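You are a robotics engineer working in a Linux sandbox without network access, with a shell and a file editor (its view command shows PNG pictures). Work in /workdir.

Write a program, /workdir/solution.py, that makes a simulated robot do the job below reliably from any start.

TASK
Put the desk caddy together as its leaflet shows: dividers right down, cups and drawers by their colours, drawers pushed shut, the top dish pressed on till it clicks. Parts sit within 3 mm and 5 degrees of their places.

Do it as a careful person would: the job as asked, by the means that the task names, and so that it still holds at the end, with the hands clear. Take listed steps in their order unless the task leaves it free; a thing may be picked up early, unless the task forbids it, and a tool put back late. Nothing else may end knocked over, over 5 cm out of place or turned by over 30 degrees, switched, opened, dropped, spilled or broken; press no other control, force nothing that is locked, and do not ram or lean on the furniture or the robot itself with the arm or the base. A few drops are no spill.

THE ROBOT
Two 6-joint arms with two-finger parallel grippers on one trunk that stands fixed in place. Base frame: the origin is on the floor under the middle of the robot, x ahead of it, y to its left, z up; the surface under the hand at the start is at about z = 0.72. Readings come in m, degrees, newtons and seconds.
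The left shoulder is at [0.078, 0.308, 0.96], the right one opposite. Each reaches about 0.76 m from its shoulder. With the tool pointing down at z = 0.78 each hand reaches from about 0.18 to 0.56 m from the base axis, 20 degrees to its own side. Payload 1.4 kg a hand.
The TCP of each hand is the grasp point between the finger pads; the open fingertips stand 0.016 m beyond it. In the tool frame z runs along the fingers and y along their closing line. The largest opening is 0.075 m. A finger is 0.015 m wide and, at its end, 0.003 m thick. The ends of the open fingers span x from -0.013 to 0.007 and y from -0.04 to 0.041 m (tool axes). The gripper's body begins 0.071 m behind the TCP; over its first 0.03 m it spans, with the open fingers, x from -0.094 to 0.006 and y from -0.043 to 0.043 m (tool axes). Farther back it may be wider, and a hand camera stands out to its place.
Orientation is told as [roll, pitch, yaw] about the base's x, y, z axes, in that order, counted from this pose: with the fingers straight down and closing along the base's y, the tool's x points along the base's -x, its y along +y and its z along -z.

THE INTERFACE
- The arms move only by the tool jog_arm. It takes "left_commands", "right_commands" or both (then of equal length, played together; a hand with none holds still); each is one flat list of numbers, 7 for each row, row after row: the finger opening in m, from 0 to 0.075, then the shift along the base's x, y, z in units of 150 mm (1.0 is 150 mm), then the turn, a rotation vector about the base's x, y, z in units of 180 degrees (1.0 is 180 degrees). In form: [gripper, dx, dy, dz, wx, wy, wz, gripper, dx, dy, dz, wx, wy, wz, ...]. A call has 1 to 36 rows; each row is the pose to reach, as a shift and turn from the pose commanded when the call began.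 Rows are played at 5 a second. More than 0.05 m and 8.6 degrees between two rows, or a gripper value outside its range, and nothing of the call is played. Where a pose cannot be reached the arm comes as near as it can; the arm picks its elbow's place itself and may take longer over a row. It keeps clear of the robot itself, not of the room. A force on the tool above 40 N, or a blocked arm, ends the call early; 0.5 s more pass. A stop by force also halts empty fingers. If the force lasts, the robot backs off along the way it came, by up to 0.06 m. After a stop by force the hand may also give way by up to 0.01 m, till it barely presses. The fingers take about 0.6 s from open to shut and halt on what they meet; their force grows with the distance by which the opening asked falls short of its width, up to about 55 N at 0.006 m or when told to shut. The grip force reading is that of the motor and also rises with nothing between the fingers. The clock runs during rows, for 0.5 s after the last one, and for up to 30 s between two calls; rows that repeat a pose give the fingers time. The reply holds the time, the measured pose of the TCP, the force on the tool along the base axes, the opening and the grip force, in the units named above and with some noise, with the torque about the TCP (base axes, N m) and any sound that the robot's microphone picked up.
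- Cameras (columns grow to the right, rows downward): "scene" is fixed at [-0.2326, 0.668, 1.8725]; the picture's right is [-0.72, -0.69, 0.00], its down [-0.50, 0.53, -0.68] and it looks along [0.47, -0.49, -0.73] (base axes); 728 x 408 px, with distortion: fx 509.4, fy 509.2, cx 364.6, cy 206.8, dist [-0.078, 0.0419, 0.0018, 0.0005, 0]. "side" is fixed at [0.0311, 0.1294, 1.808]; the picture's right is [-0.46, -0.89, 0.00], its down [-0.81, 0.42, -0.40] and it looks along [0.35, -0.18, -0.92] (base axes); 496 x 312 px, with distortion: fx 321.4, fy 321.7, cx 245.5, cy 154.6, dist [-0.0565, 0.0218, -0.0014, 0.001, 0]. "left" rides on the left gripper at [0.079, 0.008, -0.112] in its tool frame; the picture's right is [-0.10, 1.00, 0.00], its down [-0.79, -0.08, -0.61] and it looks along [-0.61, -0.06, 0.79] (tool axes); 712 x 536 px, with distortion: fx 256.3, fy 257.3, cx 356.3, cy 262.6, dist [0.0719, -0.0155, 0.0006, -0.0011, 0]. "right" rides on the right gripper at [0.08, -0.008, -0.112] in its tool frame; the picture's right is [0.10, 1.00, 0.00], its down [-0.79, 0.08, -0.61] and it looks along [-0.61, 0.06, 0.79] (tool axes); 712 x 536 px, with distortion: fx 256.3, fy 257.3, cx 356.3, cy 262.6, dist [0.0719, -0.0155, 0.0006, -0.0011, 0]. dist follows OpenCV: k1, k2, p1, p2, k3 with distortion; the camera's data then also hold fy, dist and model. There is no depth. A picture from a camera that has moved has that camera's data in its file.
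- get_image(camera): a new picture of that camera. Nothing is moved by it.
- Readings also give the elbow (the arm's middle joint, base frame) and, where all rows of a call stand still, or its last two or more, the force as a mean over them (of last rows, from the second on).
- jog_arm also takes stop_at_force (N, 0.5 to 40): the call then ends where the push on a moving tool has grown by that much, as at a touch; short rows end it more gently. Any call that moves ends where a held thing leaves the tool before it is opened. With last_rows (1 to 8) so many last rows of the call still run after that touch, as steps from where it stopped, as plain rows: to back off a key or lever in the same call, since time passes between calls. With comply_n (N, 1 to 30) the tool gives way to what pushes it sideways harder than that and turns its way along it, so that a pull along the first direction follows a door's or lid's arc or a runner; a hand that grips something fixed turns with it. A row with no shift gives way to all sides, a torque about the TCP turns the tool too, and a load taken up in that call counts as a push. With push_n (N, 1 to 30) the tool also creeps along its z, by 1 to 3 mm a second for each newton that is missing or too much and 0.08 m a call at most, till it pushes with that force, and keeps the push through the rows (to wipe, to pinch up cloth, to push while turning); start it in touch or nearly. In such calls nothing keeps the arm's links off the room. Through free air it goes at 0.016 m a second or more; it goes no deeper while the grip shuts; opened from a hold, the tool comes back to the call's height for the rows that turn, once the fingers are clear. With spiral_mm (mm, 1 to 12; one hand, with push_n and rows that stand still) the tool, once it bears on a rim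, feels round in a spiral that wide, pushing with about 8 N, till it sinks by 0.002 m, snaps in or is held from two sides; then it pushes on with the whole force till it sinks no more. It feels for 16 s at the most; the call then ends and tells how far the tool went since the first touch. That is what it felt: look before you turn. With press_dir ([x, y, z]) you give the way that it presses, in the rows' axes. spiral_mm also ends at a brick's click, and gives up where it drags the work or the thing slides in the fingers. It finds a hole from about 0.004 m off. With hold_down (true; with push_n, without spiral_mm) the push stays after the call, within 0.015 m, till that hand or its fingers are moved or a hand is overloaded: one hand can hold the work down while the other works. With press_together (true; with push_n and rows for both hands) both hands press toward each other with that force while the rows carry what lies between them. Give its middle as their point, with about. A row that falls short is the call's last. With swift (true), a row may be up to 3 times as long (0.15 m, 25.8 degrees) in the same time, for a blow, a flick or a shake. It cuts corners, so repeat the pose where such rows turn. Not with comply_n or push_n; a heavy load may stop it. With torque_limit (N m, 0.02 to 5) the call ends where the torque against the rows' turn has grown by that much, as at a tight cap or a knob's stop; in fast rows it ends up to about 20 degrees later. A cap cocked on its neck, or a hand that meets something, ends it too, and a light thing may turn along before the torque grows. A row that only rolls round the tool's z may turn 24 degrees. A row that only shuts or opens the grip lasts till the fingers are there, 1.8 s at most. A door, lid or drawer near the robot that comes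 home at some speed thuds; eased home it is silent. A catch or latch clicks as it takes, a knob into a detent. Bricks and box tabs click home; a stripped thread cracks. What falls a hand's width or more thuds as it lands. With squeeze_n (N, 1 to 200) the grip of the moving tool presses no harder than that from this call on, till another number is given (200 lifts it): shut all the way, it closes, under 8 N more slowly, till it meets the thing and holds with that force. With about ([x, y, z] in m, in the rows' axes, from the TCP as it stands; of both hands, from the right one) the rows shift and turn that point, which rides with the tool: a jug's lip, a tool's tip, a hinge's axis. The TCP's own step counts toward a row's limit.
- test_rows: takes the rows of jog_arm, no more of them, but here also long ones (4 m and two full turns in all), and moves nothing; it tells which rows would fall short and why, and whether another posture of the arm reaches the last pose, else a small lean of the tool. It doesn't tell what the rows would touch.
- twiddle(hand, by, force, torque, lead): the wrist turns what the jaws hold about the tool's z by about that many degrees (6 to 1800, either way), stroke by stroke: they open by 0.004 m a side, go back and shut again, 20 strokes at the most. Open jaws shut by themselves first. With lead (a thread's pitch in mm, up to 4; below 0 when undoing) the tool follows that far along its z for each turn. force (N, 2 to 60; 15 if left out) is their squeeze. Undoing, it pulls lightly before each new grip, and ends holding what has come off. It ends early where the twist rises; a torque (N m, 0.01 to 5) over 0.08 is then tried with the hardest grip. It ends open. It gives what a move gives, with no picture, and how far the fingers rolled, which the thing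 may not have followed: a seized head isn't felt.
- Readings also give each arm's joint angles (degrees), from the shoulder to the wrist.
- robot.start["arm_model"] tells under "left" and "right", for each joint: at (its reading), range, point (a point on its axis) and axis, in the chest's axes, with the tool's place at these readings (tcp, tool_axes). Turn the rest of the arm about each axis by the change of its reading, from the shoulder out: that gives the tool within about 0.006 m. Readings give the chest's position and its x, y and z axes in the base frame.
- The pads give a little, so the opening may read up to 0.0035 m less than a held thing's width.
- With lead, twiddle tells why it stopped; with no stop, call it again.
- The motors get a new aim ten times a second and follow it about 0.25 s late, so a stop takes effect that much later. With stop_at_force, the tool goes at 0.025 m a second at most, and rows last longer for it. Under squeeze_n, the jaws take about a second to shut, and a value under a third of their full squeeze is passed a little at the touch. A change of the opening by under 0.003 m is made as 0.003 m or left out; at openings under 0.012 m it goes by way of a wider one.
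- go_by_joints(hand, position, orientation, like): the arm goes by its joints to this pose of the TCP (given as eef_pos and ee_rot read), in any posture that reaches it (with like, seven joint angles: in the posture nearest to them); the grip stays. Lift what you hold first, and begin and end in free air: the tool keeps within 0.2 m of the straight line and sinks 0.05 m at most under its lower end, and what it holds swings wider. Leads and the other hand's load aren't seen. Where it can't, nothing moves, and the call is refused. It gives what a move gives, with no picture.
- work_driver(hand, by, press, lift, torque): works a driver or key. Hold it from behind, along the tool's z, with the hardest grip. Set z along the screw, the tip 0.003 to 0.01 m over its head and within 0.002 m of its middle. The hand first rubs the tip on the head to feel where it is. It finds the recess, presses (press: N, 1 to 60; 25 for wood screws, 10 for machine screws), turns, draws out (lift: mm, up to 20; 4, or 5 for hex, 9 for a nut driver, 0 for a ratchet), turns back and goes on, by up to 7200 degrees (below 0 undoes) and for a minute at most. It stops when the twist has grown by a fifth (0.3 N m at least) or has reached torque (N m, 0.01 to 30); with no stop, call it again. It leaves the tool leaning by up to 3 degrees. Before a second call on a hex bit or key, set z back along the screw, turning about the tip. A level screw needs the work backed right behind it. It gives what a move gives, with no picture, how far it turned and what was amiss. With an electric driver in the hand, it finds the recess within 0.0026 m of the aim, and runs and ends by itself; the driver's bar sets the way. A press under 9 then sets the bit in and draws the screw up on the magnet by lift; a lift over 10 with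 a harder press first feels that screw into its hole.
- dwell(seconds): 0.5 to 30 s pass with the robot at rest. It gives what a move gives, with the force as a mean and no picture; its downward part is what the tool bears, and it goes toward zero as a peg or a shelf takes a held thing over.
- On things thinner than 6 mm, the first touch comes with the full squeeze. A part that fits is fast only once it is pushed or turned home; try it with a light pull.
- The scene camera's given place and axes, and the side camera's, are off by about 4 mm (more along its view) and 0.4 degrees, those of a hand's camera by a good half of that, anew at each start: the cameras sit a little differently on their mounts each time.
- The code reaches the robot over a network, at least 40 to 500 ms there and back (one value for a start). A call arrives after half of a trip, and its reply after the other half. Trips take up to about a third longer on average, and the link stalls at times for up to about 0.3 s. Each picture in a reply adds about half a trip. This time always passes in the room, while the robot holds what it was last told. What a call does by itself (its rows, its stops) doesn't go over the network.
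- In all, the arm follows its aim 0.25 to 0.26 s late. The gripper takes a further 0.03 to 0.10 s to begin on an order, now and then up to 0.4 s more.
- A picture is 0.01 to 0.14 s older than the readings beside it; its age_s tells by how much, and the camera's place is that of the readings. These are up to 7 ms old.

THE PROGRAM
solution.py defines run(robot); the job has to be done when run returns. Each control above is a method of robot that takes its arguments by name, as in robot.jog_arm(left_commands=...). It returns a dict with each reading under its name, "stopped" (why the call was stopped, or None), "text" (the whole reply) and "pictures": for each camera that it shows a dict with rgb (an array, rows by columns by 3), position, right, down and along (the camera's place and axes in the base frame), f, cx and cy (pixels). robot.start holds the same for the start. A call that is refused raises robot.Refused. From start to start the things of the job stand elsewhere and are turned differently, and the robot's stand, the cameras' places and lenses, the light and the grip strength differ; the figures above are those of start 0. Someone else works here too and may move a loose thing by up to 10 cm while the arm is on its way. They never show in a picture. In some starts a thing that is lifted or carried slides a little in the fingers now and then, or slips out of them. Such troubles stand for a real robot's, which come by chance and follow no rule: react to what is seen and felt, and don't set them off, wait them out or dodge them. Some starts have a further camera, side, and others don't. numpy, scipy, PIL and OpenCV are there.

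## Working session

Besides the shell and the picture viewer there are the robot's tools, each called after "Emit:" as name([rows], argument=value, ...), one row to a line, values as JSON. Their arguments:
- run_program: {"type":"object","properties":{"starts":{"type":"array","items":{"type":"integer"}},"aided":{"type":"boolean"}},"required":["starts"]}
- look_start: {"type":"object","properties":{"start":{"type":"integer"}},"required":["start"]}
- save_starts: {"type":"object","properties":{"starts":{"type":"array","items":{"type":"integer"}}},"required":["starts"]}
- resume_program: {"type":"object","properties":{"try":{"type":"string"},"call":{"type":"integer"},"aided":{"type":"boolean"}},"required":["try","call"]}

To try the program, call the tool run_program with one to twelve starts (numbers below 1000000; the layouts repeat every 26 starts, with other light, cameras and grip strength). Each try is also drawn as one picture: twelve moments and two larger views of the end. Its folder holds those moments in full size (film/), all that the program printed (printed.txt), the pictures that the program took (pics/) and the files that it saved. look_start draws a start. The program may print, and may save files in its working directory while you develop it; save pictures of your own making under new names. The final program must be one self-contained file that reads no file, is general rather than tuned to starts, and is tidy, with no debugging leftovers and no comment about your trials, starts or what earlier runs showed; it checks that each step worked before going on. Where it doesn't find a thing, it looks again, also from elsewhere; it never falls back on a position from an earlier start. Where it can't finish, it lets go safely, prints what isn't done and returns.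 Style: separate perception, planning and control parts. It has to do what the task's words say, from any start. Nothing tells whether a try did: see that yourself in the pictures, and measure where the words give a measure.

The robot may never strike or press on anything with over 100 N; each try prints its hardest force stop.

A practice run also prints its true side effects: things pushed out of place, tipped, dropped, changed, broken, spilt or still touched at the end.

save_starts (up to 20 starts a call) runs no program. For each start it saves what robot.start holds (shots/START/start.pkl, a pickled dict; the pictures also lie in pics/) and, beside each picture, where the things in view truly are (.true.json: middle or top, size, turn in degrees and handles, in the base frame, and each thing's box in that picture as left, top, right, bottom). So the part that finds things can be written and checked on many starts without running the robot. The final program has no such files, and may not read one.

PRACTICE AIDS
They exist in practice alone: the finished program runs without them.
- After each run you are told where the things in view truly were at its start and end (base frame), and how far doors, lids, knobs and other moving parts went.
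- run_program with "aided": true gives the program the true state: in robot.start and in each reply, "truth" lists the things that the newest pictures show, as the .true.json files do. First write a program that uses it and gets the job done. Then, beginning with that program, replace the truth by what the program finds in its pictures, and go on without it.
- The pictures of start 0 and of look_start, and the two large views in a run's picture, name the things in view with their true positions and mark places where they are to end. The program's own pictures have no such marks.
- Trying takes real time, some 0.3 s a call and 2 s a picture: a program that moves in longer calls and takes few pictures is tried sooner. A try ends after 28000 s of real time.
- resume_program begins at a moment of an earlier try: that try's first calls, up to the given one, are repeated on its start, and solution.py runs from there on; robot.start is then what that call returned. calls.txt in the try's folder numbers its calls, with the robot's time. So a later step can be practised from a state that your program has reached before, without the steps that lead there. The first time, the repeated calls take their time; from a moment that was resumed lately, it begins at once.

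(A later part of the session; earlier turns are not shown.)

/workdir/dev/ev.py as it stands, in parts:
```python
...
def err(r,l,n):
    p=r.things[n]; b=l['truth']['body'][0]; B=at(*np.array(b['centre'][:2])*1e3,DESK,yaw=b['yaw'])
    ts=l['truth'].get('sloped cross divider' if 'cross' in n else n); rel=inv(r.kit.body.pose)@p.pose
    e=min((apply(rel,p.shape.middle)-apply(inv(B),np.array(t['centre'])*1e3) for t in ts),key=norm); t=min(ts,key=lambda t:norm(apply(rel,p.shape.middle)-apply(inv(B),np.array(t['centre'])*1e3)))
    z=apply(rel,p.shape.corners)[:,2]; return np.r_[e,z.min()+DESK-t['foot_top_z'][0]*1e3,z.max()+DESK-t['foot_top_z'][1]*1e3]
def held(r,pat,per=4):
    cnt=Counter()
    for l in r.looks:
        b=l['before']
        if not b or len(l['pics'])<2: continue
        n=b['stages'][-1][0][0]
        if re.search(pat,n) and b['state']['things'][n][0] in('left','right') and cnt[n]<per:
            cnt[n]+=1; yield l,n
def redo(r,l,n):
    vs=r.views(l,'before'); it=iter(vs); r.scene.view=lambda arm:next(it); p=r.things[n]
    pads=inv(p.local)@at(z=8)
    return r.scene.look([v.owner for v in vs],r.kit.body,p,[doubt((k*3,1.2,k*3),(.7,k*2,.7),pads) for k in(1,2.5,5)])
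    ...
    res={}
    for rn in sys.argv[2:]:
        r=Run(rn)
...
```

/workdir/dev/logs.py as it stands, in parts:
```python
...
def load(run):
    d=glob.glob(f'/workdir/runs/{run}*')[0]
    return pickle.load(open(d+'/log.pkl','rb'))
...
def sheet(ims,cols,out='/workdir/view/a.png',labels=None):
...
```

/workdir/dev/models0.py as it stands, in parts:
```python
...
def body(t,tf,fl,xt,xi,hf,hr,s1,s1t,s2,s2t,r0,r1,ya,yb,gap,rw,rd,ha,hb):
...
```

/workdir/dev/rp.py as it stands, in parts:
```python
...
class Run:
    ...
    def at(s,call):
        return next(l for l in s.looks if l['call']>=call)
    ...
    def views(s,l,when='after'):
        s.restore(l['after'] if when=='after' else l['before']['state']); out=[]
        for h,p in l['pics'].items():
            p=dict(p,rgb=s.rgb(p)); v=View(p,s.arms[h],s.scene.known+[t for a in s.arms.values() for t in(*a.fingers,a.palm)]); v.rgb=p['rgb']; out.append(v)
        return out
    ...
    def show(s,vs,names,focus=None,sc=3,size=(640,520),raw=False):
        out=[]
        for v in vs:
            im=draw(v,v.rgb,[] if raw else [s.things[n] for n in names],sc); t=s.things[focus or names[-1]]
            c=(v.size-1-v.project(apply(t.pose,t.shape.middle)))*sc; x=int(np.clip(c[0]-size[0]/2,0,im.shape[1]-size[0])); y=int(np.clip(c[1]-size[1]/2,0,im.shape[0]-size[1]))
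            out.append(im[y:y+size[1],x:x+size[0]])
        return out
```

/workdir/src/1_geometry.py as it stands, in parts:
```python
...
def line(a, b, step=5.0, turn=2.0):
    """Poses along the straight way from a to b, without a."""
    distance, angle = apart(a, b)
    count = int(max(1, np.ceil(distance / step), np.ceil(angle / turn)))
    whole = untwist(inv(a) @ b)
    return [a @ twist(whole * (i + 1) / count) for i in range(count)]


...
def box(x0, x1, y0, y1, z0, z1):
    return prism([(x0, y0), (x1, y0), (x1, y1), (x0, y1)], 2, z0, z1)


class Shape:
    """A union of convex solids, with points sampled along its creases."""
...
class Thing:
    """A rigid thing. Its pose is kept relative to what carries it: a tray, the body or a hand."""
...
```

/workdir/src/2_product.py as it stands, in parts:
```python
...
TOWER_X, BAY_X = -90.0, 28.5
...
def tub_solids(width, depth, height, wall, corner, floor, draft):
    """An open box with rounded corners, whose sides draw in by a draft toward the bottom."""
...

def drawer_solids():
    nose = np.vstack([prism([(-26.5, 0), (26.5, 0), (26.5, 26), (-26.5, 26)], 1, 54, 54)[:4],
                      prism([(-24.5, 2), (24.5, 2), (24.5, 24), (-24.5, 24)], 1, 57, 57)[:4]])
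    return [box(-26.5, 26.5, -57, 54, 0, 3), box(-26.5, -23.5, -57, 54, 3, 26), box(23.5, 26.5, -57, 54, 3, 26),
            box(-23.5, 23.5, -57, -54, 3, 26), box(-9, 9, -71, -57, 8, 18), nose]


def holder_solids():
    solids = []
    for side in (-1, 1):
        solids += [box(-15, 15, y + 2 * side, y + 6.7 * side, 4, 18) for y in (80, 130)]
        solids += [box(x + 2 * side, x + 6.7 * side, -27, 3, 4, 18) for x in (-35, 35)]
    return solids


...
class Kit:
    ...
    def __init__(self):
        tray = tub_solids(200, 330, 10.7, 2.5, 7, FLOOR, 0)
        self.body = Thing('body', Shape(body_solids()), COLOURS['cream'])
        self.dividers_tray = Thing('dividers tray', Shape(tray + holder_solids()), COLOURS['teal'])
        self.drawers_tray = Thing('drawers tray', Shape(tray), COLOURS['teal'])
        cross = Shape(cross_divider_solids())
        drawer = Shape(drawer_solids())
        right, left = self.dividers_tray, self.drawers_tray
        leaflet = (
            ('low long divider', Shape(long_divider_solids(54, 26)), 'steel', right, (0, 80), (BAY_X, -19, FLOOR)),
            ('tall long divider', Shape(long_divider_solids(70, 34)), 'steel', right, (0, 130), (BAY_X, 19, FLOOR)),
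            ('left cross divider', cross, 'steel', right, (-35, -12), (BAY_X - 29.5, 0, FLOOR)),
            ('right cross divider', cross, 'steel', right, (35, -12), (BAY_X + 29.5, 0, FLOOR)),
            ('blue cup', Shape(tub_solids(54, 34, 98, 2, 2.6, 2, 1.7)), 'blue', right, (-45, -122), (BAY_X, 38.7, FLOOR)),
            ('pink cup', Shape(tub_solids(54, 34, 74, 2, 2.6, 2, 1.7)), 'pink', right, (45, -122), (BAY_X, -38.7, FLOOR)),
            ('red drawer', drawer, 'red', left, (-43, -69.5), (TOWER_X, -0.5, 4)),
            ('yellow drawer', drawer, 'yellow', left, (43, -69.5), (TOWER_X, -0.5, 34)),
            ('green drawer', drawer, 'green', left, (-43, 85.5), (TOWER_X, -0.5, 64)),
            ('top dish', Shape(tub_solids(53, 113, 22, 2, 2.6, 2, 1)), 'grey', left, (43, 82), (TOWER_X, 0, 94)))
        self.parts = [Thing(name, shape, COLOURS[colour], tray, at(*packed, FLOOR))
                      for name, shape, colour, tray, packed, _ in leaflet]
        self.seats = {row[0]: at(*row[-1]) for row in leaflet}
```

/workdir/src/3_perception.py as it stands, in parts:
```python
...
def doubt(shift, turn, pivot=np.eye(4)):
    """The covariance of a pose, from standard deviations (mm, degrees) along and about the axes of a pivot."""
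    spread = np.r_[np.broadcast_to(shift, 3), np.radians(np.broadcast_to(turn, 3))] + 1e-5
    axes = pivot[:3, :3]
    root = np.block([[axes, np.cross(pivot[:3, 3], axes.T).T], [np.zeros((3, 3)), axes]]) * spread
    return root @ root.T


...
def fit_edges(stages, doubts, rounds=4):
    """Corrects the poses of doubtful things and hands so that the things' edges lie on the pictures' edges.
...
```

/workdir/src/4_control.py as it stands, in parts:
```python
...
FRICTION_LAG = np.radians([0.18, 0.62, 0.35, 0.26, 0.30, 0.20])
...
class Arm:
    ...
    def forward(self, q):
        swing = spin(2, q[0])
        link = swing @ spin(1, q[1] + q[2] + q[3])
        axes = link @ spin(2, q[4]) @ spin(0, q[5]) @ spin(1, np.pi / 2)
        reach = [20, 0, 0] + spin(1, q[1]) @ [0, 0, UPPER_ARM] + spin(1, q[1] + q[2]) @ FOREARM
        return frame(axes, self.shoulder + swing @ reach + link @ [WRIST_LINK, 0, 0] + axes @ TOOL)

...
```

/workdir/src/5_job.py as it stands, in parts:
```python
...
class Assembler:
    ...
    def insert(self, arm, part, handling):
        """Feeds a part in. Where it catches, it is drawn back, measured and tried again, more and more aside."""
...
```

View /workdir/view/a.png

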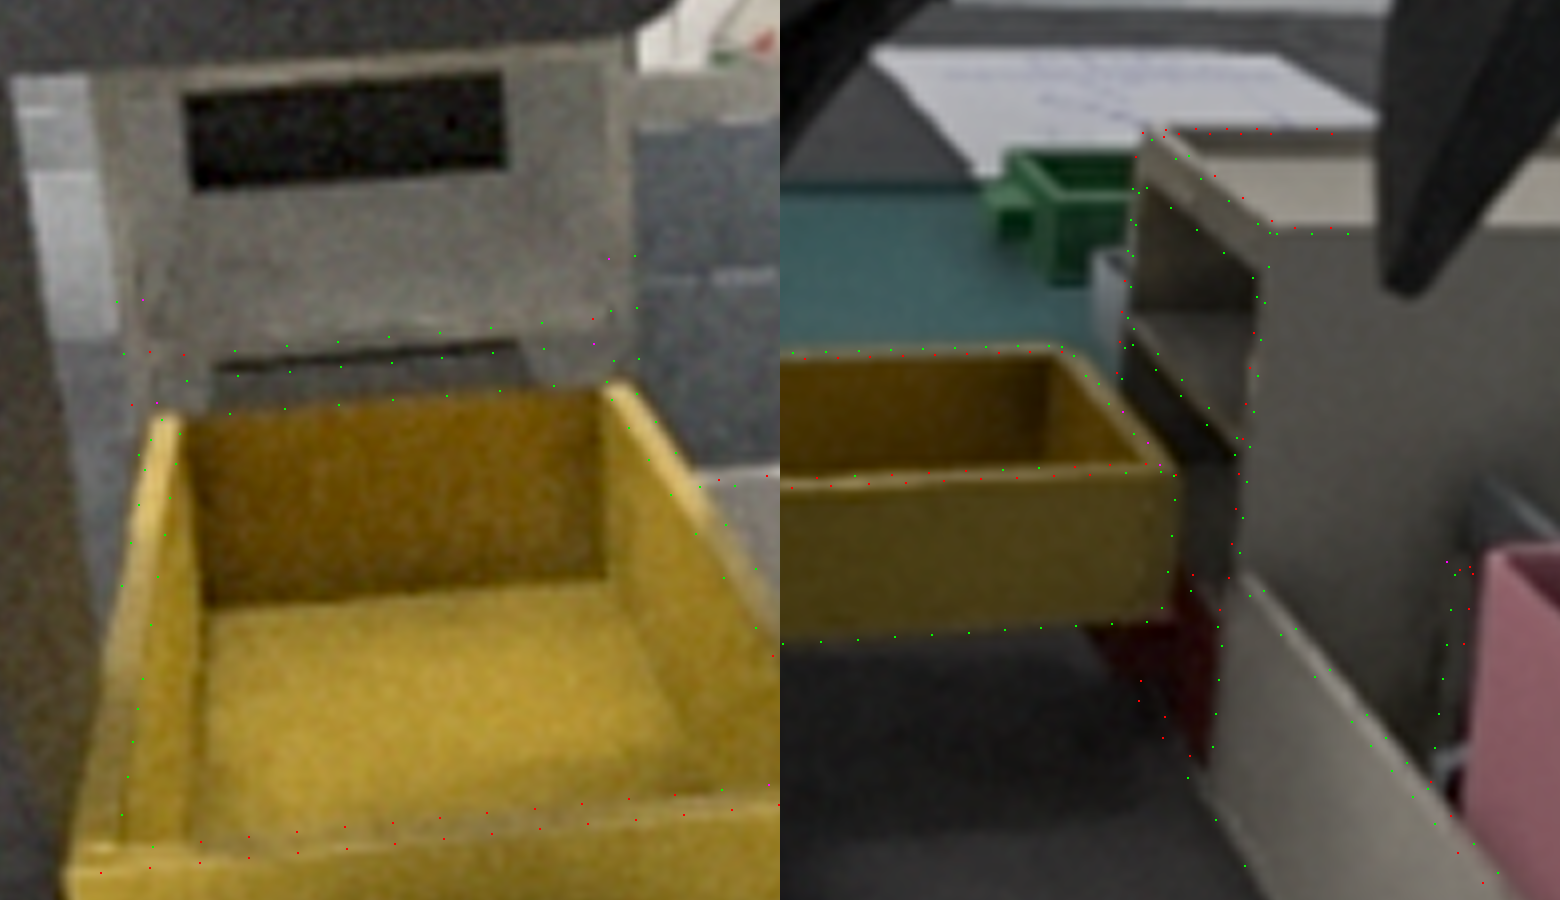

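```bash
cd /workdir/src; python3 - <<'E'
s=open('2_product.py').read()
old=s[s.index("def drawer_solids("):s.index("def holder_solids(")]
new='''def drawer_solids():
    return [box(-26.5, 26.5, -57, 57, 0, 3), box(-26.5, -23.5, -57, 57, 3, 26), box(23.5, 26.5, -57, 57, 3, 26),
            box(-23.5, 23.5, -57, -54, 3, 26), box(-23.5, 23.5, 54, 57, 3, 26), box(-9, 9, -71, -57, 8, 18)]


'''
s=s.replace(old,new).replace("(TOWER_X, -0.5,","(TOWER_X, 0,"); open('2_product.py','w').write(s)
E
cd ../dev; cat > t29.py <<'E'
exec(open('/workdir/dev/ev.py').read().split("if __name__")[0])
res={}
for rn in sys.argv[1:]:
    r=Run(rn)
    for l,n in held(r,'drawer',2):
        f=redo(r,l,n); res.setdefault('both',[]).append(err(r,l,n))
        st={k:k.local for k in [r.things[n],r.kit.body,*r.arms.values()]}
        vs=r.views(l,'before'); p=r.things[n]; B=r.kit.body; h,o=vs[0].owner,vs[1].owner
        for name,stages in (('obs body + both part',[([B],[vs[1]]),([p],vs)]),('obs only',[([B],[vs[1]]),([p],[vs[1]])]),('hold only',[([B],[vs[0]]),([p],[vs[0]])])):
            for k,v in st.items(): k.local=v
            fit_edges(stages,{h:doubt(2.5,.5),o:doubt(2.5,.5),p:doubt(1.5,.7)}); res.setdefault(name,[]).append(err(r,l,n))
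for n,v in res.items(): v=np.array(v); print(f'{n:22s}',len(v),'mean',v.mean(0).round(1),'sd',v.std(0).round(1),'max',abs(v[:,:3]).max().round(1))
E
(OMP_NUM_THREADS=1 python3 t29.py 022_start{1,5,12} > /tmp/a.txt 2>&1 & OMP_NUM_THREADS=1 python3 t29.py 022_start{4,6,8} > /tmp/b.txt 2>&1; wait); cat /tmp/a.txt /tmp/b.txt
```

```text
both                   14 mean [-0.3 -1.6  1.1  0.6  1.6] sd [0.8 0.7 0.9 1.2 0.9] max 3.3
obs body + both part   14 mean [-1.1 -1.4  0.9  0.4  1.5] sd [0.9 0.8 0.6 1.4 0.5] max 3.3
obs only               14 mean [-1.1 -1.4  0.8  0.3  1.5] sd [1.  0.8 0.6 1.4 0.5] max 3.4
hold only              14 mean [-0.  -2.1  1.1  0.6  1.7] sd [0.9 1.  1.3 1.3 1.3] max 3.5
both                   18 mean [-0.3 -1.8  0.8  0.6  1.4] sd [1.2 0.9 1.  1.  1.2] max 3.6
obs body + both part   18 mean [-1.3 -1.7  0.5  0.2  1.1] sd [1.6 0.8 0.7 1.4 1. ] max 5.0
obs only               18 mean [-1.5 -1.7  0.5  0.1  1.1] sd [1.7 0.8 0.6 1.5 0.9] max 6.1
hold only              18 mean [ 0.1 -2.1  0.9  0.6  1.4] sd [1.4 1.6 1.3 1.2 1.6] max 6.2
```

```bash
cd /workdir/dev; cat > t30.py <<'E'
exec(open('/workdir/dev/rp.py').read())
import sys
kind=sys.argv[1]
items=[]
for rn in ('022_start5','022_start8','022_start12'):
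    r=Run(rn)
    for n in (['red drawer','yellow drawer','green drawer'] if kind=='d' else ['top dish']):
        ls=[l for l in r.looks if l['before'] and n in l['before']['doubts']]
        items+=[(r,l,n) for l in (ls[1:6:2] if kind=='d' else ls[:7])]
def dr(front,rear,h,w,wall,fw,rw,floor,hw,z0,z1,tip):
    return [box(-w,w,front,rear,0,floor),box(-w,wall-w,front,rear,floor,h),box(w-wall,w,front,rear,floor,h),box(wall-w,w-wall,front,front+fw,floor,h),box(wall-w,w-wall,rear-rw,rear,floor,h),box(-hw,hw,tip,front,z0,z1)]
make=dr if kind=='d' else tub_solids
def score(p):
    sh=Shape(make(*p)); out=[]
    for r,l,n in items:
        r.things[n].shape=sh
        vs=r.views(l,'after'); t=r.things[n]
        f=fit_edges([([t],vs)],{t:doubt(1.5,1)},4)
        out.append(f.support[t])
    return np.mean(out)
if kind=='d':
    p=[-57,57,26,26.5,3,3,3,3,9,8,18,-71]
    plan=((0,(-56,-57,-58,-59,-60,-61)),(2,(25,26,27,28)),(11,(-69,-70,-71,-72,-73,-74)),(4,(2,2.5,3,3.5)),(5,(2,3,4,5)),(6,(2,3,4)),(3,(26,26.5,27)),(9,(7,8,9,10)),(10,(16,17,18,19)),(8,(8,9,10)),(0,(-57,-58,-59,-60,-61)))
else:
    p=[53,113,22,2,2.6,2,1]
    plan=((6,(0,.5,1,1.5,2,3)),(3,(1.5,2,2.5,3)),(4,(1,2,2.6,3.5,4.5)),(0,(52,53,54)),(1,(112,113,114)),(2,(21,22,23)),(6,(0,.5,1,1.5,2,3)))
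for i,vals in plan:
    res=[score(p[:i]+[v]+p[i+1:]) for v in vals]; print(i,vals,np.round(np.array(res)*100,1),flush=True); p[i]=vals[int(np.argmax(res))]
print(p)
E
(OMP_NUM_THREADS=1 python3 t30.py d > /tmp/a.txt 2>&1 & OMP_NUM_THREADS=1 python3 t30.py t > /tmp/b.txt 2>&1; wait); cat /tmp/a.txt /tmp/b.txt
```

```text
0 (-56, -57, -58, -59, -60, -61) [57.5 58.1 59.7 61.6 60.5 56.8]
2 (25, 26, 27, 28) [61.9 61.6 58.1 56. ]
11 (-69, -70, -71, -72, -73, -74) [58.6 58.8 61.9 61.8 59.1 57.7]
4 (2, 2.5, 3, 3.5) [60.5 62.  61.9 60.1]
5 (2, 3, 4, 5) [60.1 62.  62.1 60.6]
6 (2, 3, 4) [65.1 62.1 62.4]
3 (26, 26.5, 27) [62.8 65.1 63.8]
9 (7, 8, 9, 10) [63.4 65.1 62.8 62.5]
10 (16, 17, 18, 19) [64.3 65.6 65.1 64. ]
8 (8, 9, 10) [63.4 65.6 62.6]
0 (-57, -58, -59, -60, -61) [61.2 63.8 65.6 63.1 60.8]
[-59, 57, 25, 26.5, 2.5, 4, 2, 3, 9, 8, 17, -71]
6 (0, 0.5, 1, 1.5, 2, 3) [65.3 65.9 67.5 69.4 70.7 68. ]
3 (1.5, 2, 2.5, 3) [68.1 70.7 62.7 57. ]
4 (1, 2, 2.6, 3.5, 4.5) [70.6 71.3 70.7 69.5 66.6]
0 (52, 53, 54) [67.4 71.3 70.4]
1 (112, 113, 114) [71.  71.3 70.7]
2 (21, 22, 23) [70.7 71.3 71.2]
6 (0, 0.5, 1, 1.5, 2, 3) [65.  65.4 67.4 70.4 71.3 67.9]
[53, 113, 22, 2, 2, 2, 2]
```

```bash
cd /workdir/dev; cat > t26.py <<'E'
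exec(open('/workdir/dev/rp.py').read())
ims=[]
for rn,n,k in (('022_start8','green drawer',1),('022_start8','yellow drawer',5)):
    r=Run(rn); l=[l for l in r.looks if l['before'] and n in l['before']['doubts']][k]; vs=r.views(l,'after')
    r.things['f']=Thing('f',r.kit.body.shape,(1,1,1),r.things[n],at(0,30,-40))
    ims+=r.show(vs[-1:],[n],focus='f',sc=7,size=(780,640),raw=True)
r=Run('022_start8'); ls=[l for l in r.looks if l['kind']=='sight' and 'drawers tray' in l['support']]
for l in ls[2:4]:
    vs=r.views(l,'after'); ims+=r.show(vs,['yellow drawer'],sc=6,size=(780,640),raw=True)
logs.sheet(ims,2)
E
OMP_NUM_THREADS=1 python3 t26.py
```

```text
(no output)
```

View /workdir/view/a.png

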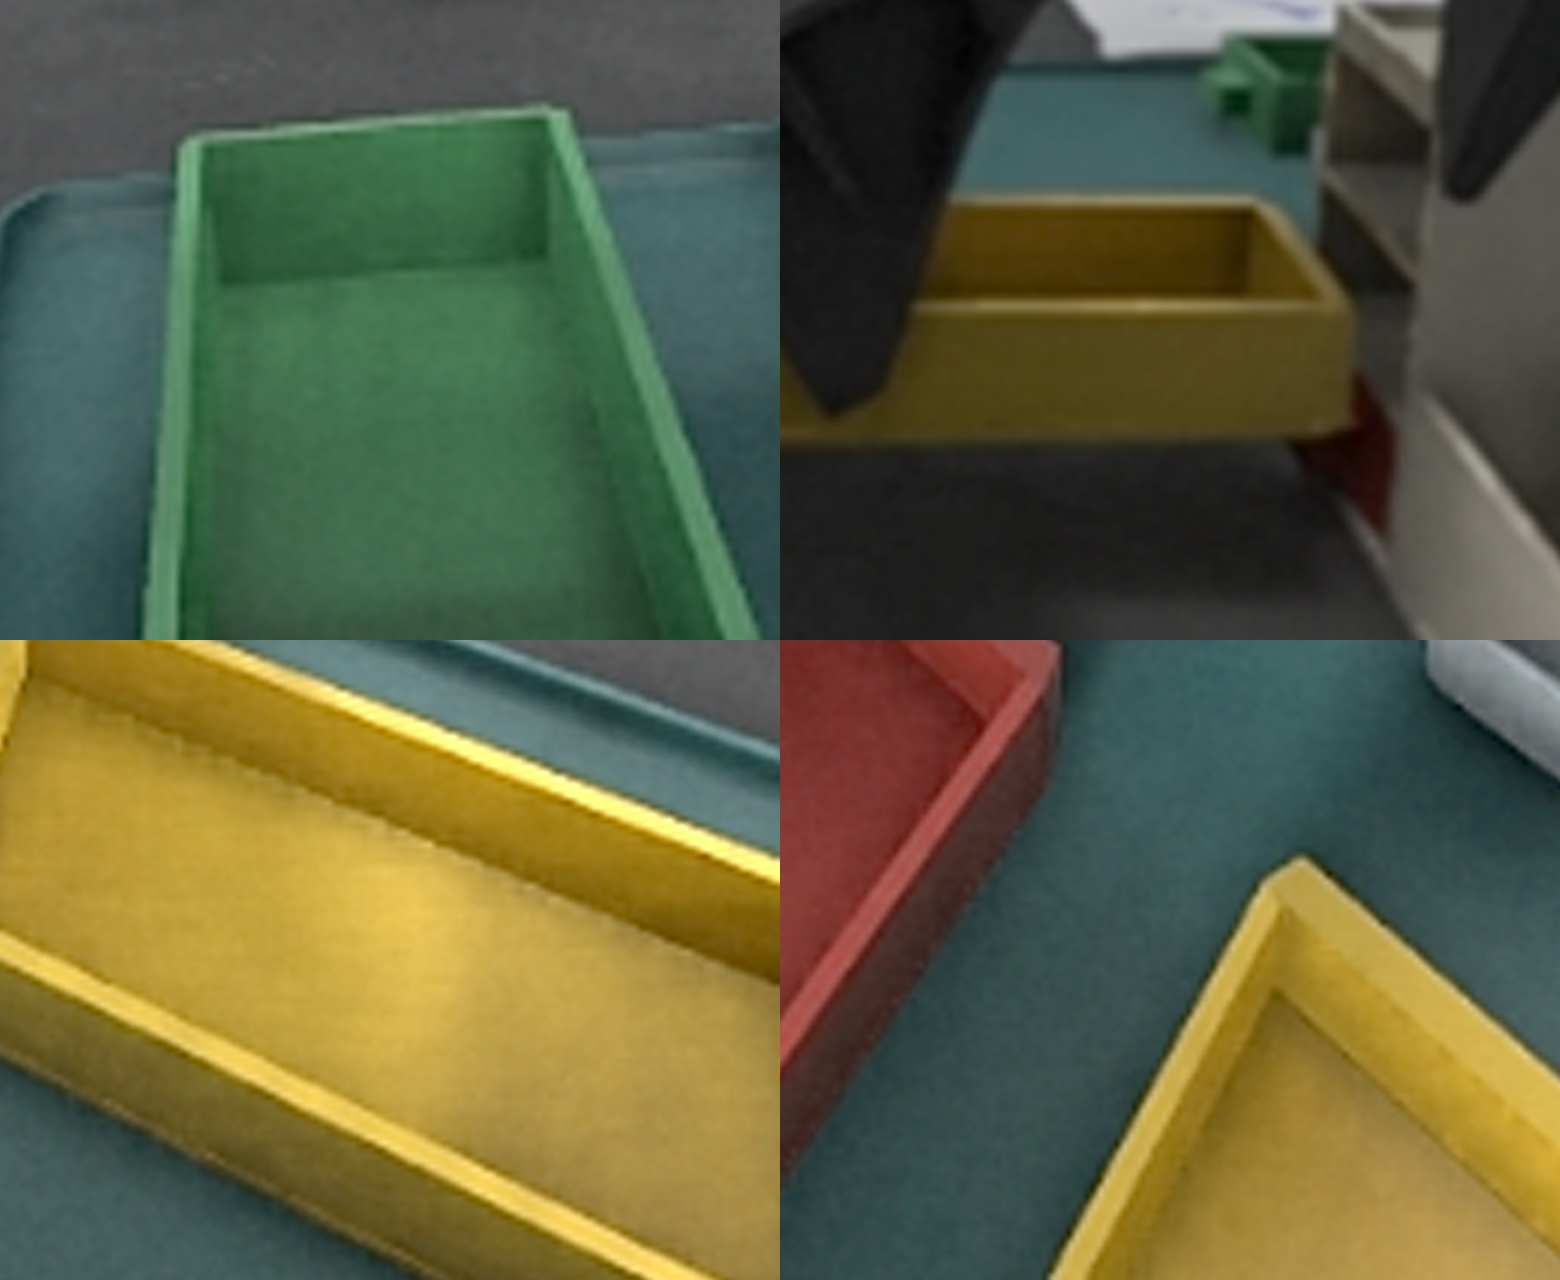

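```bash
cd /workdir/dev; python3 - <<'E'
s=open('t30.py').read()
a=s.index("def dr("); b=s.index("make=")
s=s[:a]+'''def dr(front,rear,h,w,wall,fw,rw,floor,hw,z0,z1,tip,c):
    nose=np.vstack([np.insert([(-w+i,i),(w-i,i),(w-i,h-i),(i-w,h-i)],1,y,axis=1) for i,y in((0.,rear-rw),(c,rear))])
    return [box(-w,w,front,rear-rw,0,floor),box(-w,wall-w,front,rear-rw,floor,h),box(w-wall,w,front,rear-rw,floor,h),box(wall-w,w-wall,front,front+fw,floor,h),nose,box(-hw,hw,tip,front,z0,z1)]
'''+s[b:]
a=s.index("    p=[-57"); b=s.index("else:\n    p=")
s=s[:a]+'''    p=[-59,57,26,26.5,2.5,3,4,3,9,8,18,-71,1.5]
    plan=((6,(3,4,5,6)),(12,(.5,1,1.5,2)),(1,(56,57,58)),(0,(-58,-59,-60)),(2,(25,25.5,26,27)),(4,(2,2.5,3)),(5,(2,2.5,3,4)),(11,(-70,-71,-72)),(9,(7,8,9)),(10,(17,18,19)),(6,(3,4,5,6)))
'''+s[b:]
s=s.replace("for rn in ('022_start5','022_start8','022_start12'):","for rn in sys.argv[2:]:").replace("        items+=[(r,l,n)","        items+=[(r,l,n) for l in r.looks if l['kind']=='sight' and n in l['support']][2:4]\n        items+=[(r,l,n)")
open('t30.py','w').write(s)
E
(OMP_NUM_THREADS=1 python3 t30.py d 022_start5 022_start8 > /tmp/a.txt 2>&1 & OMP_NUM_THREADS=1 python3 t30.py d 022_start12 022_start4 > /tmp/b.txt 2>&1; wait); cat /tmp/a.txt /tmp/b.txt
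```

```text
6 (3, 4, 5, 6) [65.  65.1 65.8 66.1]
12 (0.5, 1, 1.5, 2) [65.1 66.8 66.1 66.5]
1 (56, 57, 58) [66.6 66.8 66.4]
0 (-58, -59, -60) [64.3 66.8 66. ]
2 (25, 25.5, 26, 27) [66.7 67.2 66.8 63.6]
4 (2, 2.5, 3) [63.5 67.2 68.1]
5 (2, 2.5, 3, 4) [66.8 67.6 68.1 67.3]
11 (-70, -71, -72) [66.3 68.1 66.4]
9 (7, 8, 9) [66.4 68.1 66.7]
10 (17, 18, 19) [68.  68.1 67.1]
6 (3, 4, 5, 6) [65.8 65.6 67.4 68.1]
[-59, 57, 25.5, 26.5, 3, 3, 6, 3, 9, 8, 18, -71, 1]
6 (3, 4, 5, 6) [64.1 64.  64.5 65.6]
12 (0.5, 1, 1.5, 2) [64.6 65.9 65.6 65.3]
1 (56, 57, 58) [65.5 65.9 65.5]
0 (-58, -59, -60) [63.6 65.9 64.5]
2 (25, 25.5, 26, 27) [65.3 66.  65.9 63.2]
4 (2, 2.5, 3) [62.5 66.  67.4]
5 (2, 2.5, 3, 4) [65.8 66.8 67.4 67. ]
11 (-70, -71, -72) [65.7 67.4 66. ]
9 (7, 8, 9) [65.8 67.4 66.3]
10 (17, 18, 19) [67.5 67.4 66.4]
6 (3, 4, 5, 6) [65.4 65.  66.6 67.5]
[-59, 57, 25.5, 26.5, 3, 3, 6, 3, 9, 8, 17, -71, 1]
```

```bash
cd /workdir/src; python3 - <<'E'
s=open('2_product.py').read()
old=s[s.index("def drawer_solids("):s.index("def holder_solids(")]
new='''def drawer_solids():
    nose = np.vstack([box(-26.5, 26.5, 51, 51, 0, 25.7)[[0, 1, 5, 4]], box(-25.2, 25.2, 57, 57, 1.3, 24.4)[[0, 1, 5, 4]]])
    return [box(-26.5, 26.5, -59, 51, 0, 3), box(-26.5, -23.5, -59, 51, 3, 25.7), box(23.5, 26.5, -59, 51, 3, 25.7),
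            box(-23.5, 23.5, -59, -56, 3, 25.7), box(-9, 9, -71, -59, 8, 18), nose]


'''
s=s.replace(old,new).replace("tub_solids(53, 113, 22, 2, 2.6, 2, 1)","tub_solids(53, 113, 22, 2, 2.3, 2, 2)"); open('2_product.py','w').write(s)
E
cd ../dev; (OMP_NUM_THREADS=1 python3 ev.py 'drawer|dish' 022_start{1,5,12,4,6,8} > /tmp/a.txt 2>&1 &
cat > t31.py <<'E'
import pickle,glob,numpy as np,cv2
W,H=520,300; ims=[]
cols=[(0,0,255),(0,160,0),(255,0,0),(0,160,255),(200,0,200),(120,120,0)]
P=[np.full((H,W,3),255,np.uint8) for _ in range(6)]
for k,d in enumerate(sorted(glob.glob('/workdir/runs/022_*'))):
    mv=pickle.load(open(d+'/moves.pkl','rb'))
    for side in('right',):
        ms=[m for m in mv if m['side']==side]
        for a,b in zip(ms,ms[1:]):
            dq=np.degrees(b['q']-a['q']); lag=np.degrees(b['rows'][-1]-b['q']); 
            if abs(dq).max()>8: continue
            for j in range(6):
                x=np.arcsinh(dq[j]/.1)/4.6; cv2.circle(P[j],(int(W/2+x*W/2),int(H/2-lag[j]/(1.6 if j<4 else 1)*H/2)),1,cols[k],-1)
for j,p in enumerate(P):
    cv2.line(p,(W//2,0),(W//2,H),(0,0,0)); cv2.line(p,(0,H//2),(W,H//2),(0,0,0)); cv2.rectangle(p,(0,0),(W-1,H-1),(0,0,0))
    for v in(-1,-.5,.5,1): y=int(H/2-v/(1.6 if j<4 else 1)*H/2); cv2.line(p,(0,y),(W,y),(200,200,200))
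    for v in(-1,-.3,.3,1): x=int(W/2+np.arcsinh(v/.1)/4.6*W/2); cv2.line(p,(x,0),(x,H),(200,200,200))
    cv2.putText(p,f'j{j}',(5,15),0,.5,(0,0,0))
cv2.imwrite('/workdir/view/a.png',np.vstack([np.hstack(P[:3]),np.hstack(P[3:])]))
E
python3 t31.py; wait); cat /tmp/a.txt
```

```text
red drawer           18 mean [-0.3 -0.4  1.6  1.6  2.   6.   6.5] sd [1.3 0.8 0.9 0.7 1.3 0.3 0.3] max 3.5
yellow drawer        15 mean [-0.2 -0.7  1.9  2.1  1.8  5.8  6.6] sd [0.7 1.  0.9 0.8 1.1 0.3 0.4] max 3.7
green drawer         15 mean [-0.1  0.1  0.9  1.   1.   5.6  6.8] sd [1.1 0.8 0.6 0.8 0.7 0.4 0.3] max 2.5
top dish             11 mean [-0.1 -0.5  0.6  0.3  0.8  5.6  7. ] sd [0.6 0.5 0.7 0.9 0.7 0.4 0.2] max 1.9
```

View /workdir/view/a.png

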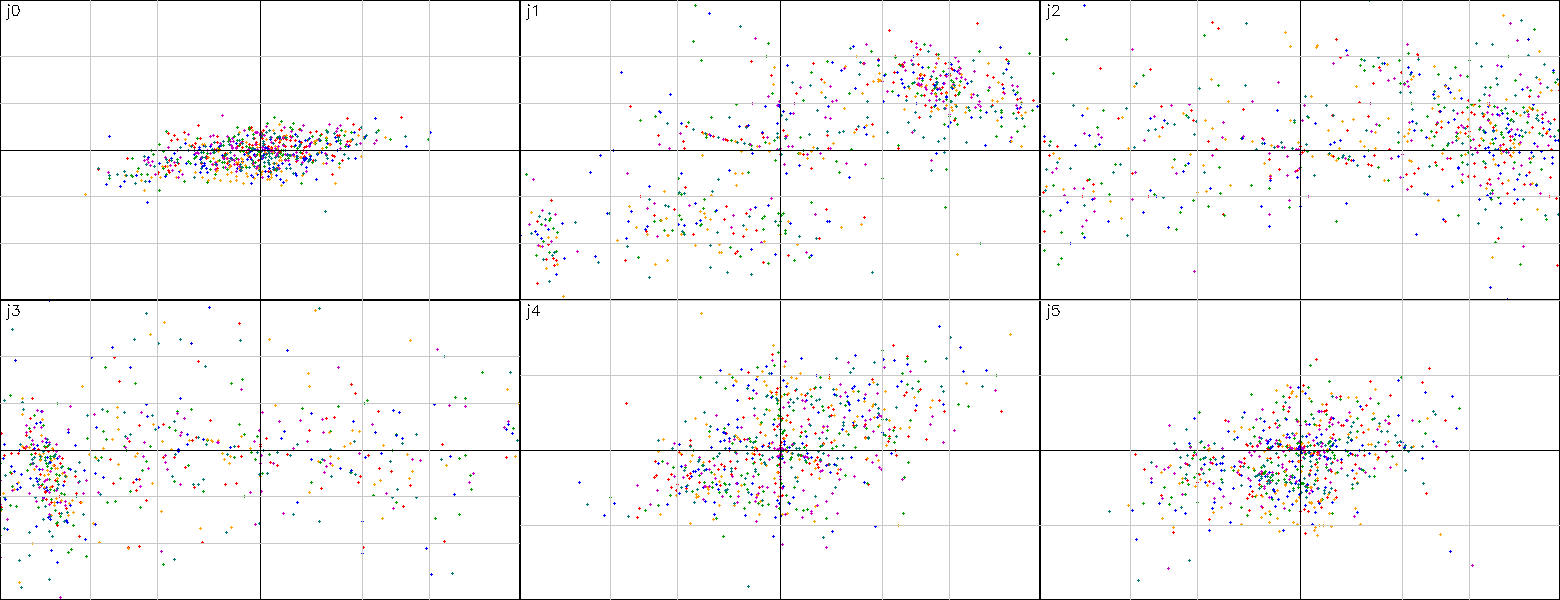

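```bash
cd /workdir/dev; cat > t32.py <<'E'
exec(open('/workdir/dev/rp.py').read())
np.set_printoptions(precision=2)
r=Run('022_start5'); arm=r.arms['right']
rows=[]
for k,d in enumerate(sorted(glob.glob('/workdir/runs/022_*'))):
    mv=pickle.load(open(d+'/moves.pkl','rb'))
    for side in('right','left'):
        ms=[m for m in mv if m['side']==side]
        for a,b in zip(ms,ms[1:]):
            R=np.degrees(b['rows']); dq=np.degrees(b['q']-a['q']); lag=R[-1]-np.degrees(b['q'])
            rows.append(dict(run=k,side=side,call=b['call'],dq=dq,lag=lag,q=np.degrees(b['q']),n=len(R),R=R,da=R[-1]-np.degrees(a['rows'][-1]),plag=np.degrees(a['rows'][-1]-a['q']),f=np.array(b['f'])))
for j in range(6):
    print('joint',j)
    for lo,hi in((.15,.4),(.4,1),(1,2.5),(2.5,6),(6,200)):
        out=[]
        for sg in(1,-1):
            v=np.array([x['lag'][j] for x in rows if lo<sg*x['dq'][j]<=hi and abs(x['f'][2])<6])
            out.append(f'{len(v):4d} {np.median(v):5.2f} +-{1.48*np.median(abs(v-np.median(v))):.2f}' if len(v) else '')
        print('  ',lo,hi,out)
# periodicity in the joint angle
for j in(1,2,3):
    best=[]
    for run in range(6):
      for side in('right','left'):
        xs=[x for x in rows if x['run']==run and x['side']==side and abs(x['dq'][j])>.6 and abs(x['f'][2])<6]
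        q=np.radians([x['q'][j] for x in xs]); y=np.array([x['lag'][j] for x in xs]); s=np.sign([x['dq'][j] for x in xs])
        A=np.c_[s,np.ones(len(s)),np.cos(q),np.sin(q)]; e=y-A@np.linalg.lstsq(A,y,rcond=None)[0]
        ks=np.arange(4,720,.5); best.append(abs(np.exp(1j*ks[:,None]*q)@e)**2/(e@e))
    p=np.mean(best,0); i=np.argsort(-p)[:5]; print(j,'periodogram',ks[i],p[i],'resid',e.std())
# wrist-pitch sum and cartesian
xs=[x for x in rows if abs(x['dq'][2])>1 and abs(x['f'][2])<6 and x['dq'][2]>0 and x['dq'][1]>.2 and x['dq'][3]<-.5]
L=np.array([x['lag'] for x in xs]); print(len(L),L.mean(0),L.std(0)); print(np.corrcoef(L.T))
E
OMP_NUM_THREADS=1 python3 t32.py
```

```text
joint 0
   0.15 0.4 [' 164  0.09 +-0.14', ' 195 -0.09 +-0.13']
   0.4 1 ['  68  0.26 +-0.20', '  82 -0.20 +-0.11']
   1 2.5 [' 141  0.30 +-0.14', '  37 -0.19 +-0.12']
   2.5 6 ['  11  0.19 +-0.08', '  40 -0.19 +-0.11']
   6 200 [' 112  0.17 +-0.20', ' 121 -0.21 +-0.14']
joint 1
   0.15 0.4 [' 108  0.74 +-0.60', ' 163 -0.52 +-0.49']
   0.4 1 [' 226  0.72 +-0.27', ' 120 -0.49 +-0.96']
   1 2.5 [' 282  0.67 +-0.25', ' 104 -0.72 +-0.54']
   2.5 6 [' 115  0.49 +-0.24', ' 150 -0.80 +-0.28']
   6 200 [' 165  0.59 +-0.28', ' 168 -0.70 +-0.27']
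joint 2
   0.15 0.4 [' 140  0.18 +-0.43', ' 131 -0.30 +-0.32']
   0.4 1 [' 178  0.07 +-0.40', ' 112 -0.35 +-0.48']
   1 2.5 [' 334  0.13 +-0.40', ' 189 -0.76 +-0.59']
   2.5 6 [' 214  0.21 +-0.44', ' 162 -0.53 +-0.39']
   6 200 [' 213  0.28 +-0.35', ' 184 -0.49 +-0.64']
joint 3
   0.15 0.4 [' 135 -0.03 +-0.43', ' 165 -0.08 +-0.50']
   0.4 1 [' 145  0.14 +-0.57', ' 183 -0.05 +-0.67']
   1 2.5 [' 141  0.14 +-0.71', ' 247 -0.26 +-0.42']
   2.5 6 ['  81  0.10 +-0.44', ' 233 -0.25 +-0.46']
   6 200 [' 241  0.20 +-0.37', ' 267 -0.37 +-0.35']
joint 4
   0.15 0.4 [' 198  0.21 +-0.20', ' 205 -0.17 +-0.16']
   0.4 1 ['  97  0.35 +-0.22', ' 130 -0.18 +-0.26']
   1 2.5 ['  48  0.40 +-0.22', '  40 -0.23 +-0.20']
   2.5 6 ['  31  0.31 +-0.17', '  23 -0.21 +-0.20']
   6 200 [' 137  0.39 +-0.21', ' 142 -0.33 +-0.20']
joint 5
   0.15 0.4 [' 173  0.11 +-0.15', ' 192 -0.10 +-0.16']
   0.4 1 ['  87  0.34 +-0.30', '  71 -0.15 +-0.21']
   1 2.5 ['  93  0.37 +-0.14', '  24 -0.27 +-0.19']
   2.5 6 ['   9  0.34 +-0.08', '  46 -0.19 +-0.19']
   6 200 [' 155  0.30 +-0.14', ' 142 -0.29 +-0.21']
1 periodogram [23.  22.5 23.5 22.  24. ] [3.91 3.89 3.86 3.81 3.75] resid 0.5310215599807385
2 periodogram [10.   9.5 17.  10.5 16.5] [5.16 5.08 4.82 4.82 4.72] resid 0.6029476923774342
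3 periodogram [31.  31.5 30.5 32.  54. ] [3.83 3.82 3.74 3.72 3.69] resid 0.5013882502499344
332 [-0.04  0.59  0.2  -0.32  0.07 -0.04] [0.19 0.37 0.52 0.41 0.32 0.25]
[[ 1.    0.15 -0.12  0.1  -0.57  0.64]
 [ 0.15  1.   -0.67  0.54 -0.09  0.02]
 [-0.12 -0.67  1.   -0.89  0.03  0.04]
 [ 0.1   0.54 -0.89  1.   -0.07 -0.1 ]
 [-0.57 -0.09  0.03 -0.07  1.   -0.44]
 [ 0.64  0.02  0.04 -0.1  -0.44  1.  ]]
```

```bash
cd /workdir/dev; cat >> t32.py <<'E'
print('-----')
FL=np.degrees(FRICTION_LAG)
def jac(q): 
    T=arm.forward(q); return np.array([np.r_[(arm.forward(q+1e-4*e)-T)[:3,3],np.degrees(Rotation.from_matrix(arm.forward(q+1e-4*e)[:3,:3]@T[:3,:3].T).as_rotvec())] for e in np.eye(6)]).T/1e-4
for x in rows:
    res=x['lag']-FL*np.clip(x['dq']/.3,-1,1); x['res']=res; x['cart']=jac(np.radians(x['q']))@np.radians(res)
C=np.array([x['cart'] for x in xs]); print('cart sd',C.std(0),'mean',C.mean(0)); print(np.corrcoef(C.T))
for x in [x for x in rows if x['run']==2 and x['side']=='right'][30:75]:
    print(x['call'],x['n'],'dq',x['dq'],'lag',x['lag'],'cart',x['cart'].round(1))
E
OMP_NUM_THREADS=1 python3 t32.py | sed -n '/-----/,$p' | sed -E 's/ +/ /g'
```

```text
-----
cart sd [1.04 1.06 2.36 0.25 0.31 0.18] mean [ 1.02 -0.02 0.95 0.03 -0.21 0.03]
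[[ 1. -0.1 0.5 0.17 -0.61 0.01]
 [-0.1 1. 0.05 0.35 0.08 0.13]
 [ 0.5 0.05 1. 0.38 -0.75 0.02]
 [ 0.17 0.35 0.38 1. -0.23 0.17]
 [-0.61 0.08 -0.75 -0.23 1. 0.06]
 [ 0.01 0.13 0.02 0.17 0.06 1. ]]
92 4 dq [ 0.01 -0.51 0.06 0.24 0.02 -0.02] lag [ 0.03 -0.82 0.08 -0.22 0.02 0.1 ] cart [ 1.8 1.3 2. 0.3 -0.5 -0.1]
93 17 dq [-32.75 6.57 -22.92 21.79 16.61 -39.29] lag [-0.12 0.35 -1.2 0.81 0.39 -0.14] cart [ 1.1 0.8 6.5 0.1 -0.5 0. ]
95 6 dq [-0.2 1.39 0.73 -4.08 0.48 -0.05] lag [-0.23 0.71 -0.39 -0.17 0.57 -0.26] cart [ 2.4 -0.4 3.2 0.2 -0.7 0.1]
97 8 dq [-0.11 3.34 0.03 -2.62 0.27 -0. ] lag [-0.15 0.45 0.29 -0.3 0.22 -0.3 ] cart [-0.2 -0.9 0.4 -0.1 -0.1 0.2]
99 9 dq [ 0.05 3.44 1.27 -3.75 -0.22 -0.01] lag [-0.05 1.73 -2.17 0.96 -0.35 -0.18] cart [ 2.8 -1.4 1.4 -0.2 -0.3 0. ]
101 4 dq [ 0.19 1.02 -0.51 0.53 -0.01 -0.05] lag [-0.01 0.29 -0.83 0.42 -0.57 0.07] cart [ 2.4 -2.9 4.9 -0.6 -0.6 -0.3]
102 5 dq [-0.17 -0.95 1.15 -0.68 -0.14 0.3 ] lag [ 0.07 -0. -1.98 1.09 -0.43 0.05] cart [ 2.9 0.7 4.8 -0.3 -0.4 0.3]
103 4 dq [ 0.18 0.99 -2.34 1.56 -0.18 -0.35] lag [ 0.13 0.25 0.36 -0.47 -0.25 0.04] cart [ 0.8 -0. 0.3 -0.1 -0.3 -0.2]
104 4 dq [-0.02 -0.34 1.96 -2.07 0.26 0.72] lag [ 0.16 0.59 -1.59 1.6 -0.51 -0.68] cart [-2.2 -0.3 -3.4 -0.8 0.7 0.8]
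105 10 dq [-0.02 -2.27 -1.72 4.32 -0.42 -0.37] lag [-0.02 -1.15 0.06 0.17 -0.09 -0.43] cart [ 0.3 0.5 3.3 0.2 -0.3 0.2]
106 17 dq [26.59 -8.65 -1.93 1.15 -3.19 34.99] lag [-0.14 -1.06 -0.03 -0.11 -0.07 0.1 ] cart [ 2.1 -1.8 2.9 0.4 -0.4 -0.2]
109 14 dq [-0.71 2.97 2.87 -6.63 0.56 -0.32] lag [ 0.15 0.09 1.18 -0.97 0.3 0.21] cart [-1.1 3.2 1.3 0.2 -0.2 -0. ]
112 3 dq [-0.14 -0.05 1.4 -0.79 0.31 -0.21] lag [-0.05 -0.04 0.02 -0.3 0.6 -0.1 ] cart [ 0.6 1.6 1.4 0.4 -0.1 0.1]
113 6 dq [ 0.04 0.06 -2.39 1.04 0.17 -0.11] lag [ 0.12 -1.13 1.71 -1.33 0.43 0.25] cart [ 0. 1.9 2.6 0.5 -0.5 -0.1]
114 5 dq [ 0.13 -0.01 2.44 -1.11 -0.04 -0. ] lag [ 0.1 -1.12 -0.03 -0.22 0.47 0.42] cart [ 2. 2.8 12.8 1. -0.9 -0.2]
115 6 dq [-0.01 -0.05 -2.28 0.95 0.01 0.13] lag [-0.05 -1.07 1.54 -1.05 0.46 0.29] cart [-0.5 0.8 0.6 0.6 -0.1 -0.1]
116 5 dq [-0.1 -0.26 2.05 -0.92 -0.07 0.03] lag [-0.08 -0.81 0.19 -0.25 0.54 0.26] cart [ 0.1 1.8 3.8 0.7 -0. -0. ]
117 7 dq [ 0.23 -0.29 3.61 -3.4 0.37 0.28] lag [ 0.04 -0.79 -0.01 -0.26 0.6 0.23] cart [ 1.7 0.6 3.9 0.5 -0.4 -0. ]
118 6 dq [-0.11 -0.06 2. -2.19 -0.08 0.03] lag [ 0.05 0.26 0.27 -0.4 -0.22 0.08] cart [-0.3 0.7 -3.2 -0.2 0.1 0. ]
119 7 dq [ 0.15 0.55 2.24 -2.27 -0.28 -0.01] lag [ 0.06 0.49 0.03 -0.41 -0.11 -0.11] cart [ 2.1 1.1 3.2 0.4 -0.5 0.1]
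120 6 dq [-0.07 0.13 2.35 -2.69 0.16 -0.02] lag [-0.06 0.85 -0.53 0.02 0.31 -0.28] cart [ 1.3 0.8 -0.9 0.1 -0.1 0.2]
121 6 dq [ 0.03 0.8 1.44 -2.17 -0.09 0.06] lag [-0.16 0.7 -0.51 0.08 0.43 -0.35] cart [ 2.7 0.7 3.9 0.6 -0.4 0.3]
122 6 dq [-0.04 0.62 1.2 -1.8 0.01 -0.04] lag [-0.22 0.88 -0.53 -0.1 0.42 -0.33] cart [ 3.2 0.4 2.3 0.5 -0.4 0.2]
123 6 dq [-0.06 0.39 -0.55 0.3 0.16 -0.02] lag [-0.17 0.83 0.32 -1.1 0.27 -0.31] cart [ 2.2 -0.3 -4.1 0.3 -0.6 0.1]
124 4 dq [ 0.02 -0.05 0.41 -0.28 -0.09 0.05] lag [-0.19 2.23 0.81 1.8 -1.21 -0.06] cart [-14. -11.4 -27.4 -2.8 4. -0.5]
125 3 dq [ 0.07 -0.4 0.47 -0.36 0.01 0.04] lag [-0.07 0.4 -0.47 0.36 -0.01 -0.04] cart [-0.9 -1.7 -6. -0.3 0.7 -0.1]
126 4 dq [-0.03 0.02 0.09 -0.19 0.09 -0.05] lag [-0.04 0.39 -0.57 0.55 -0.1 0.01] cart [-0.3 -1. -0.6 -0.3 0.3 -0.1]
127 8 dq [-0.08 -2.33 -5.25 7.77 -0.05 -0. ] lag [ 0.04 -0.79 -0.51 0.4 -0.05 0.01] cart [ 0.1 0.9 2.3 0.1 -0.2 0.1]
130 4 dq [ 0.1 -0.21 0.39 -0.49 0. 0.08] lag [-0.07 -0.57 -0.9 0.88 -0.06 -0.07] cart [ 1.8 -0.9 6.9 0. -0.3 -0. ]
131 21 dq [-16.64 -40.59 56. -20.94 -30.54 66.24] lag [-0.21 -0.78 0.28 -0.38 -0.38 0.35] cart [ 1.1 -0.2 1.6 0. -0.4 -0.2]
133 5 dq [-0.54 0.21 4.33 -4.62 1.92 -0.96] lag [-0.33 0.24 -0.08 0.06 0.53 -0.4 ] cart [ 1.6 -0.4 3.2 0.2 -0.3 0.1]
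135 8 dq [-0.35 2.6 3.65 -6. 1.29 -0.69] lag [-0.34 0.65 0.3 -0.28 0.53 -0.21] cart [ 0.4 -0.4 0.1 0.2 -0. -0.1]
137 10 dq [-0.68 6.09 3.06 -8.86 1.72 -0.55] lag [-0.34 0.48 0.66 -0.75 0.58 -0.25] cart [ 0.3 -0.4 0.1 0.3 -0.3 -0. ]
139 4 dq [-0.26 -0. 0.36 -0.44 0.17 -0.14] lag [-0.08 0.48 0.31 -0.31 0.41 -0.11] cart [-1.1 1.1 -3.1 0.2 0.4 0.2]
140 9 dq [ 0.66 -3.66 -0.7 4.06 -1.73 0.8 ] lag [ 0.04 -0.9 -0.44 0.27 -0.21 0.14] cart [ 1.3 -0.7 2.3 0.1 -0.3 -0.1]
141 18 dq [ 28.32 32.65 -78.2 48.04 -12.4 30.84] lag [ 0.03 -0.4 -0.9 0.09 -0.38 0.27] cart [ 4.1 0.7 12.4 0.9 -1.5 -0.2]
144 10 dq [-0.75 5.15 -2.9 -2.4 0.9 -0.16] lag [-0.37 -0.57 -1. 0.41 0.3 -0.49] cart [ 2.3 -1.1 14. 0.5 -1. 0.2]
147 7 dq [-0.44 0.62 -2.28 1.09 0.21 -0.24] lag [-0.27 0.77 -0.94 0.48 0.34 -0.54] cart [ 1. -0.3 1.5 0.1 -0.1 0.3]
148 6 dq [-0.12 -1.2 4.57 -3.46 0.17 -0.21] lag [-0.18 -0.06 0.1 -0.4 0.18 -0.35] cart [ 0.9 -0.8 -3.9 -0.2 0.1 0.1]
149 7 dq [-0.01 1.06 1.74 -2.61 -0.13 0.02] lag [-0.3 0.66 -0.57 0.28 0.06 -0.5 ] cart [ 2.3 -1.8 4. 0.1 -0.2 0.2]
150 6 dq [-0.02 0.8 0.69 -1.1 -0.08 -0.03] lag [-0.36 -0.04 0.65 -0.96 0.33 -0.54] cart [ 3.9 -0.6 5.3 0.7 -0.7 0.3]
151 6 dq [-0. -0.54 4.36 -3.85 0.3 -0.19] lag [-0.27 -0.85 -0.15 -0.23 0.12 -0.26] cart [ 3.8 -1.4 4.8 0.2 -0.7 -0.2]
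152 6 dq [ 0.02 0.03 1.78 -1.8 -0.23 0.01] lag [-0.28 -0.17 0.89 -1.2 -0.17 -0.27] cart [ 3.2 -1.4 0.2 0.3 -0.5 -0. ]
153 7 dq [-0.02 0.18 2.45 -2.61 0.21 -0.19] lag [-0.27 0.66 0.15 -0.81 -0.22 -0.09] cart [ 4. -2. -1.2 -0.1 -0.6 -0.5]
154 7 dq [ 0.04 -0.16 0.87 -0.82 -0.01 0.1 ] lag [-0.31 1.45 0.55 -1.89 -0.45 0.06] cart [ 2.9 -3.6 -16.5 -0.5 0.1 -0.5]
```

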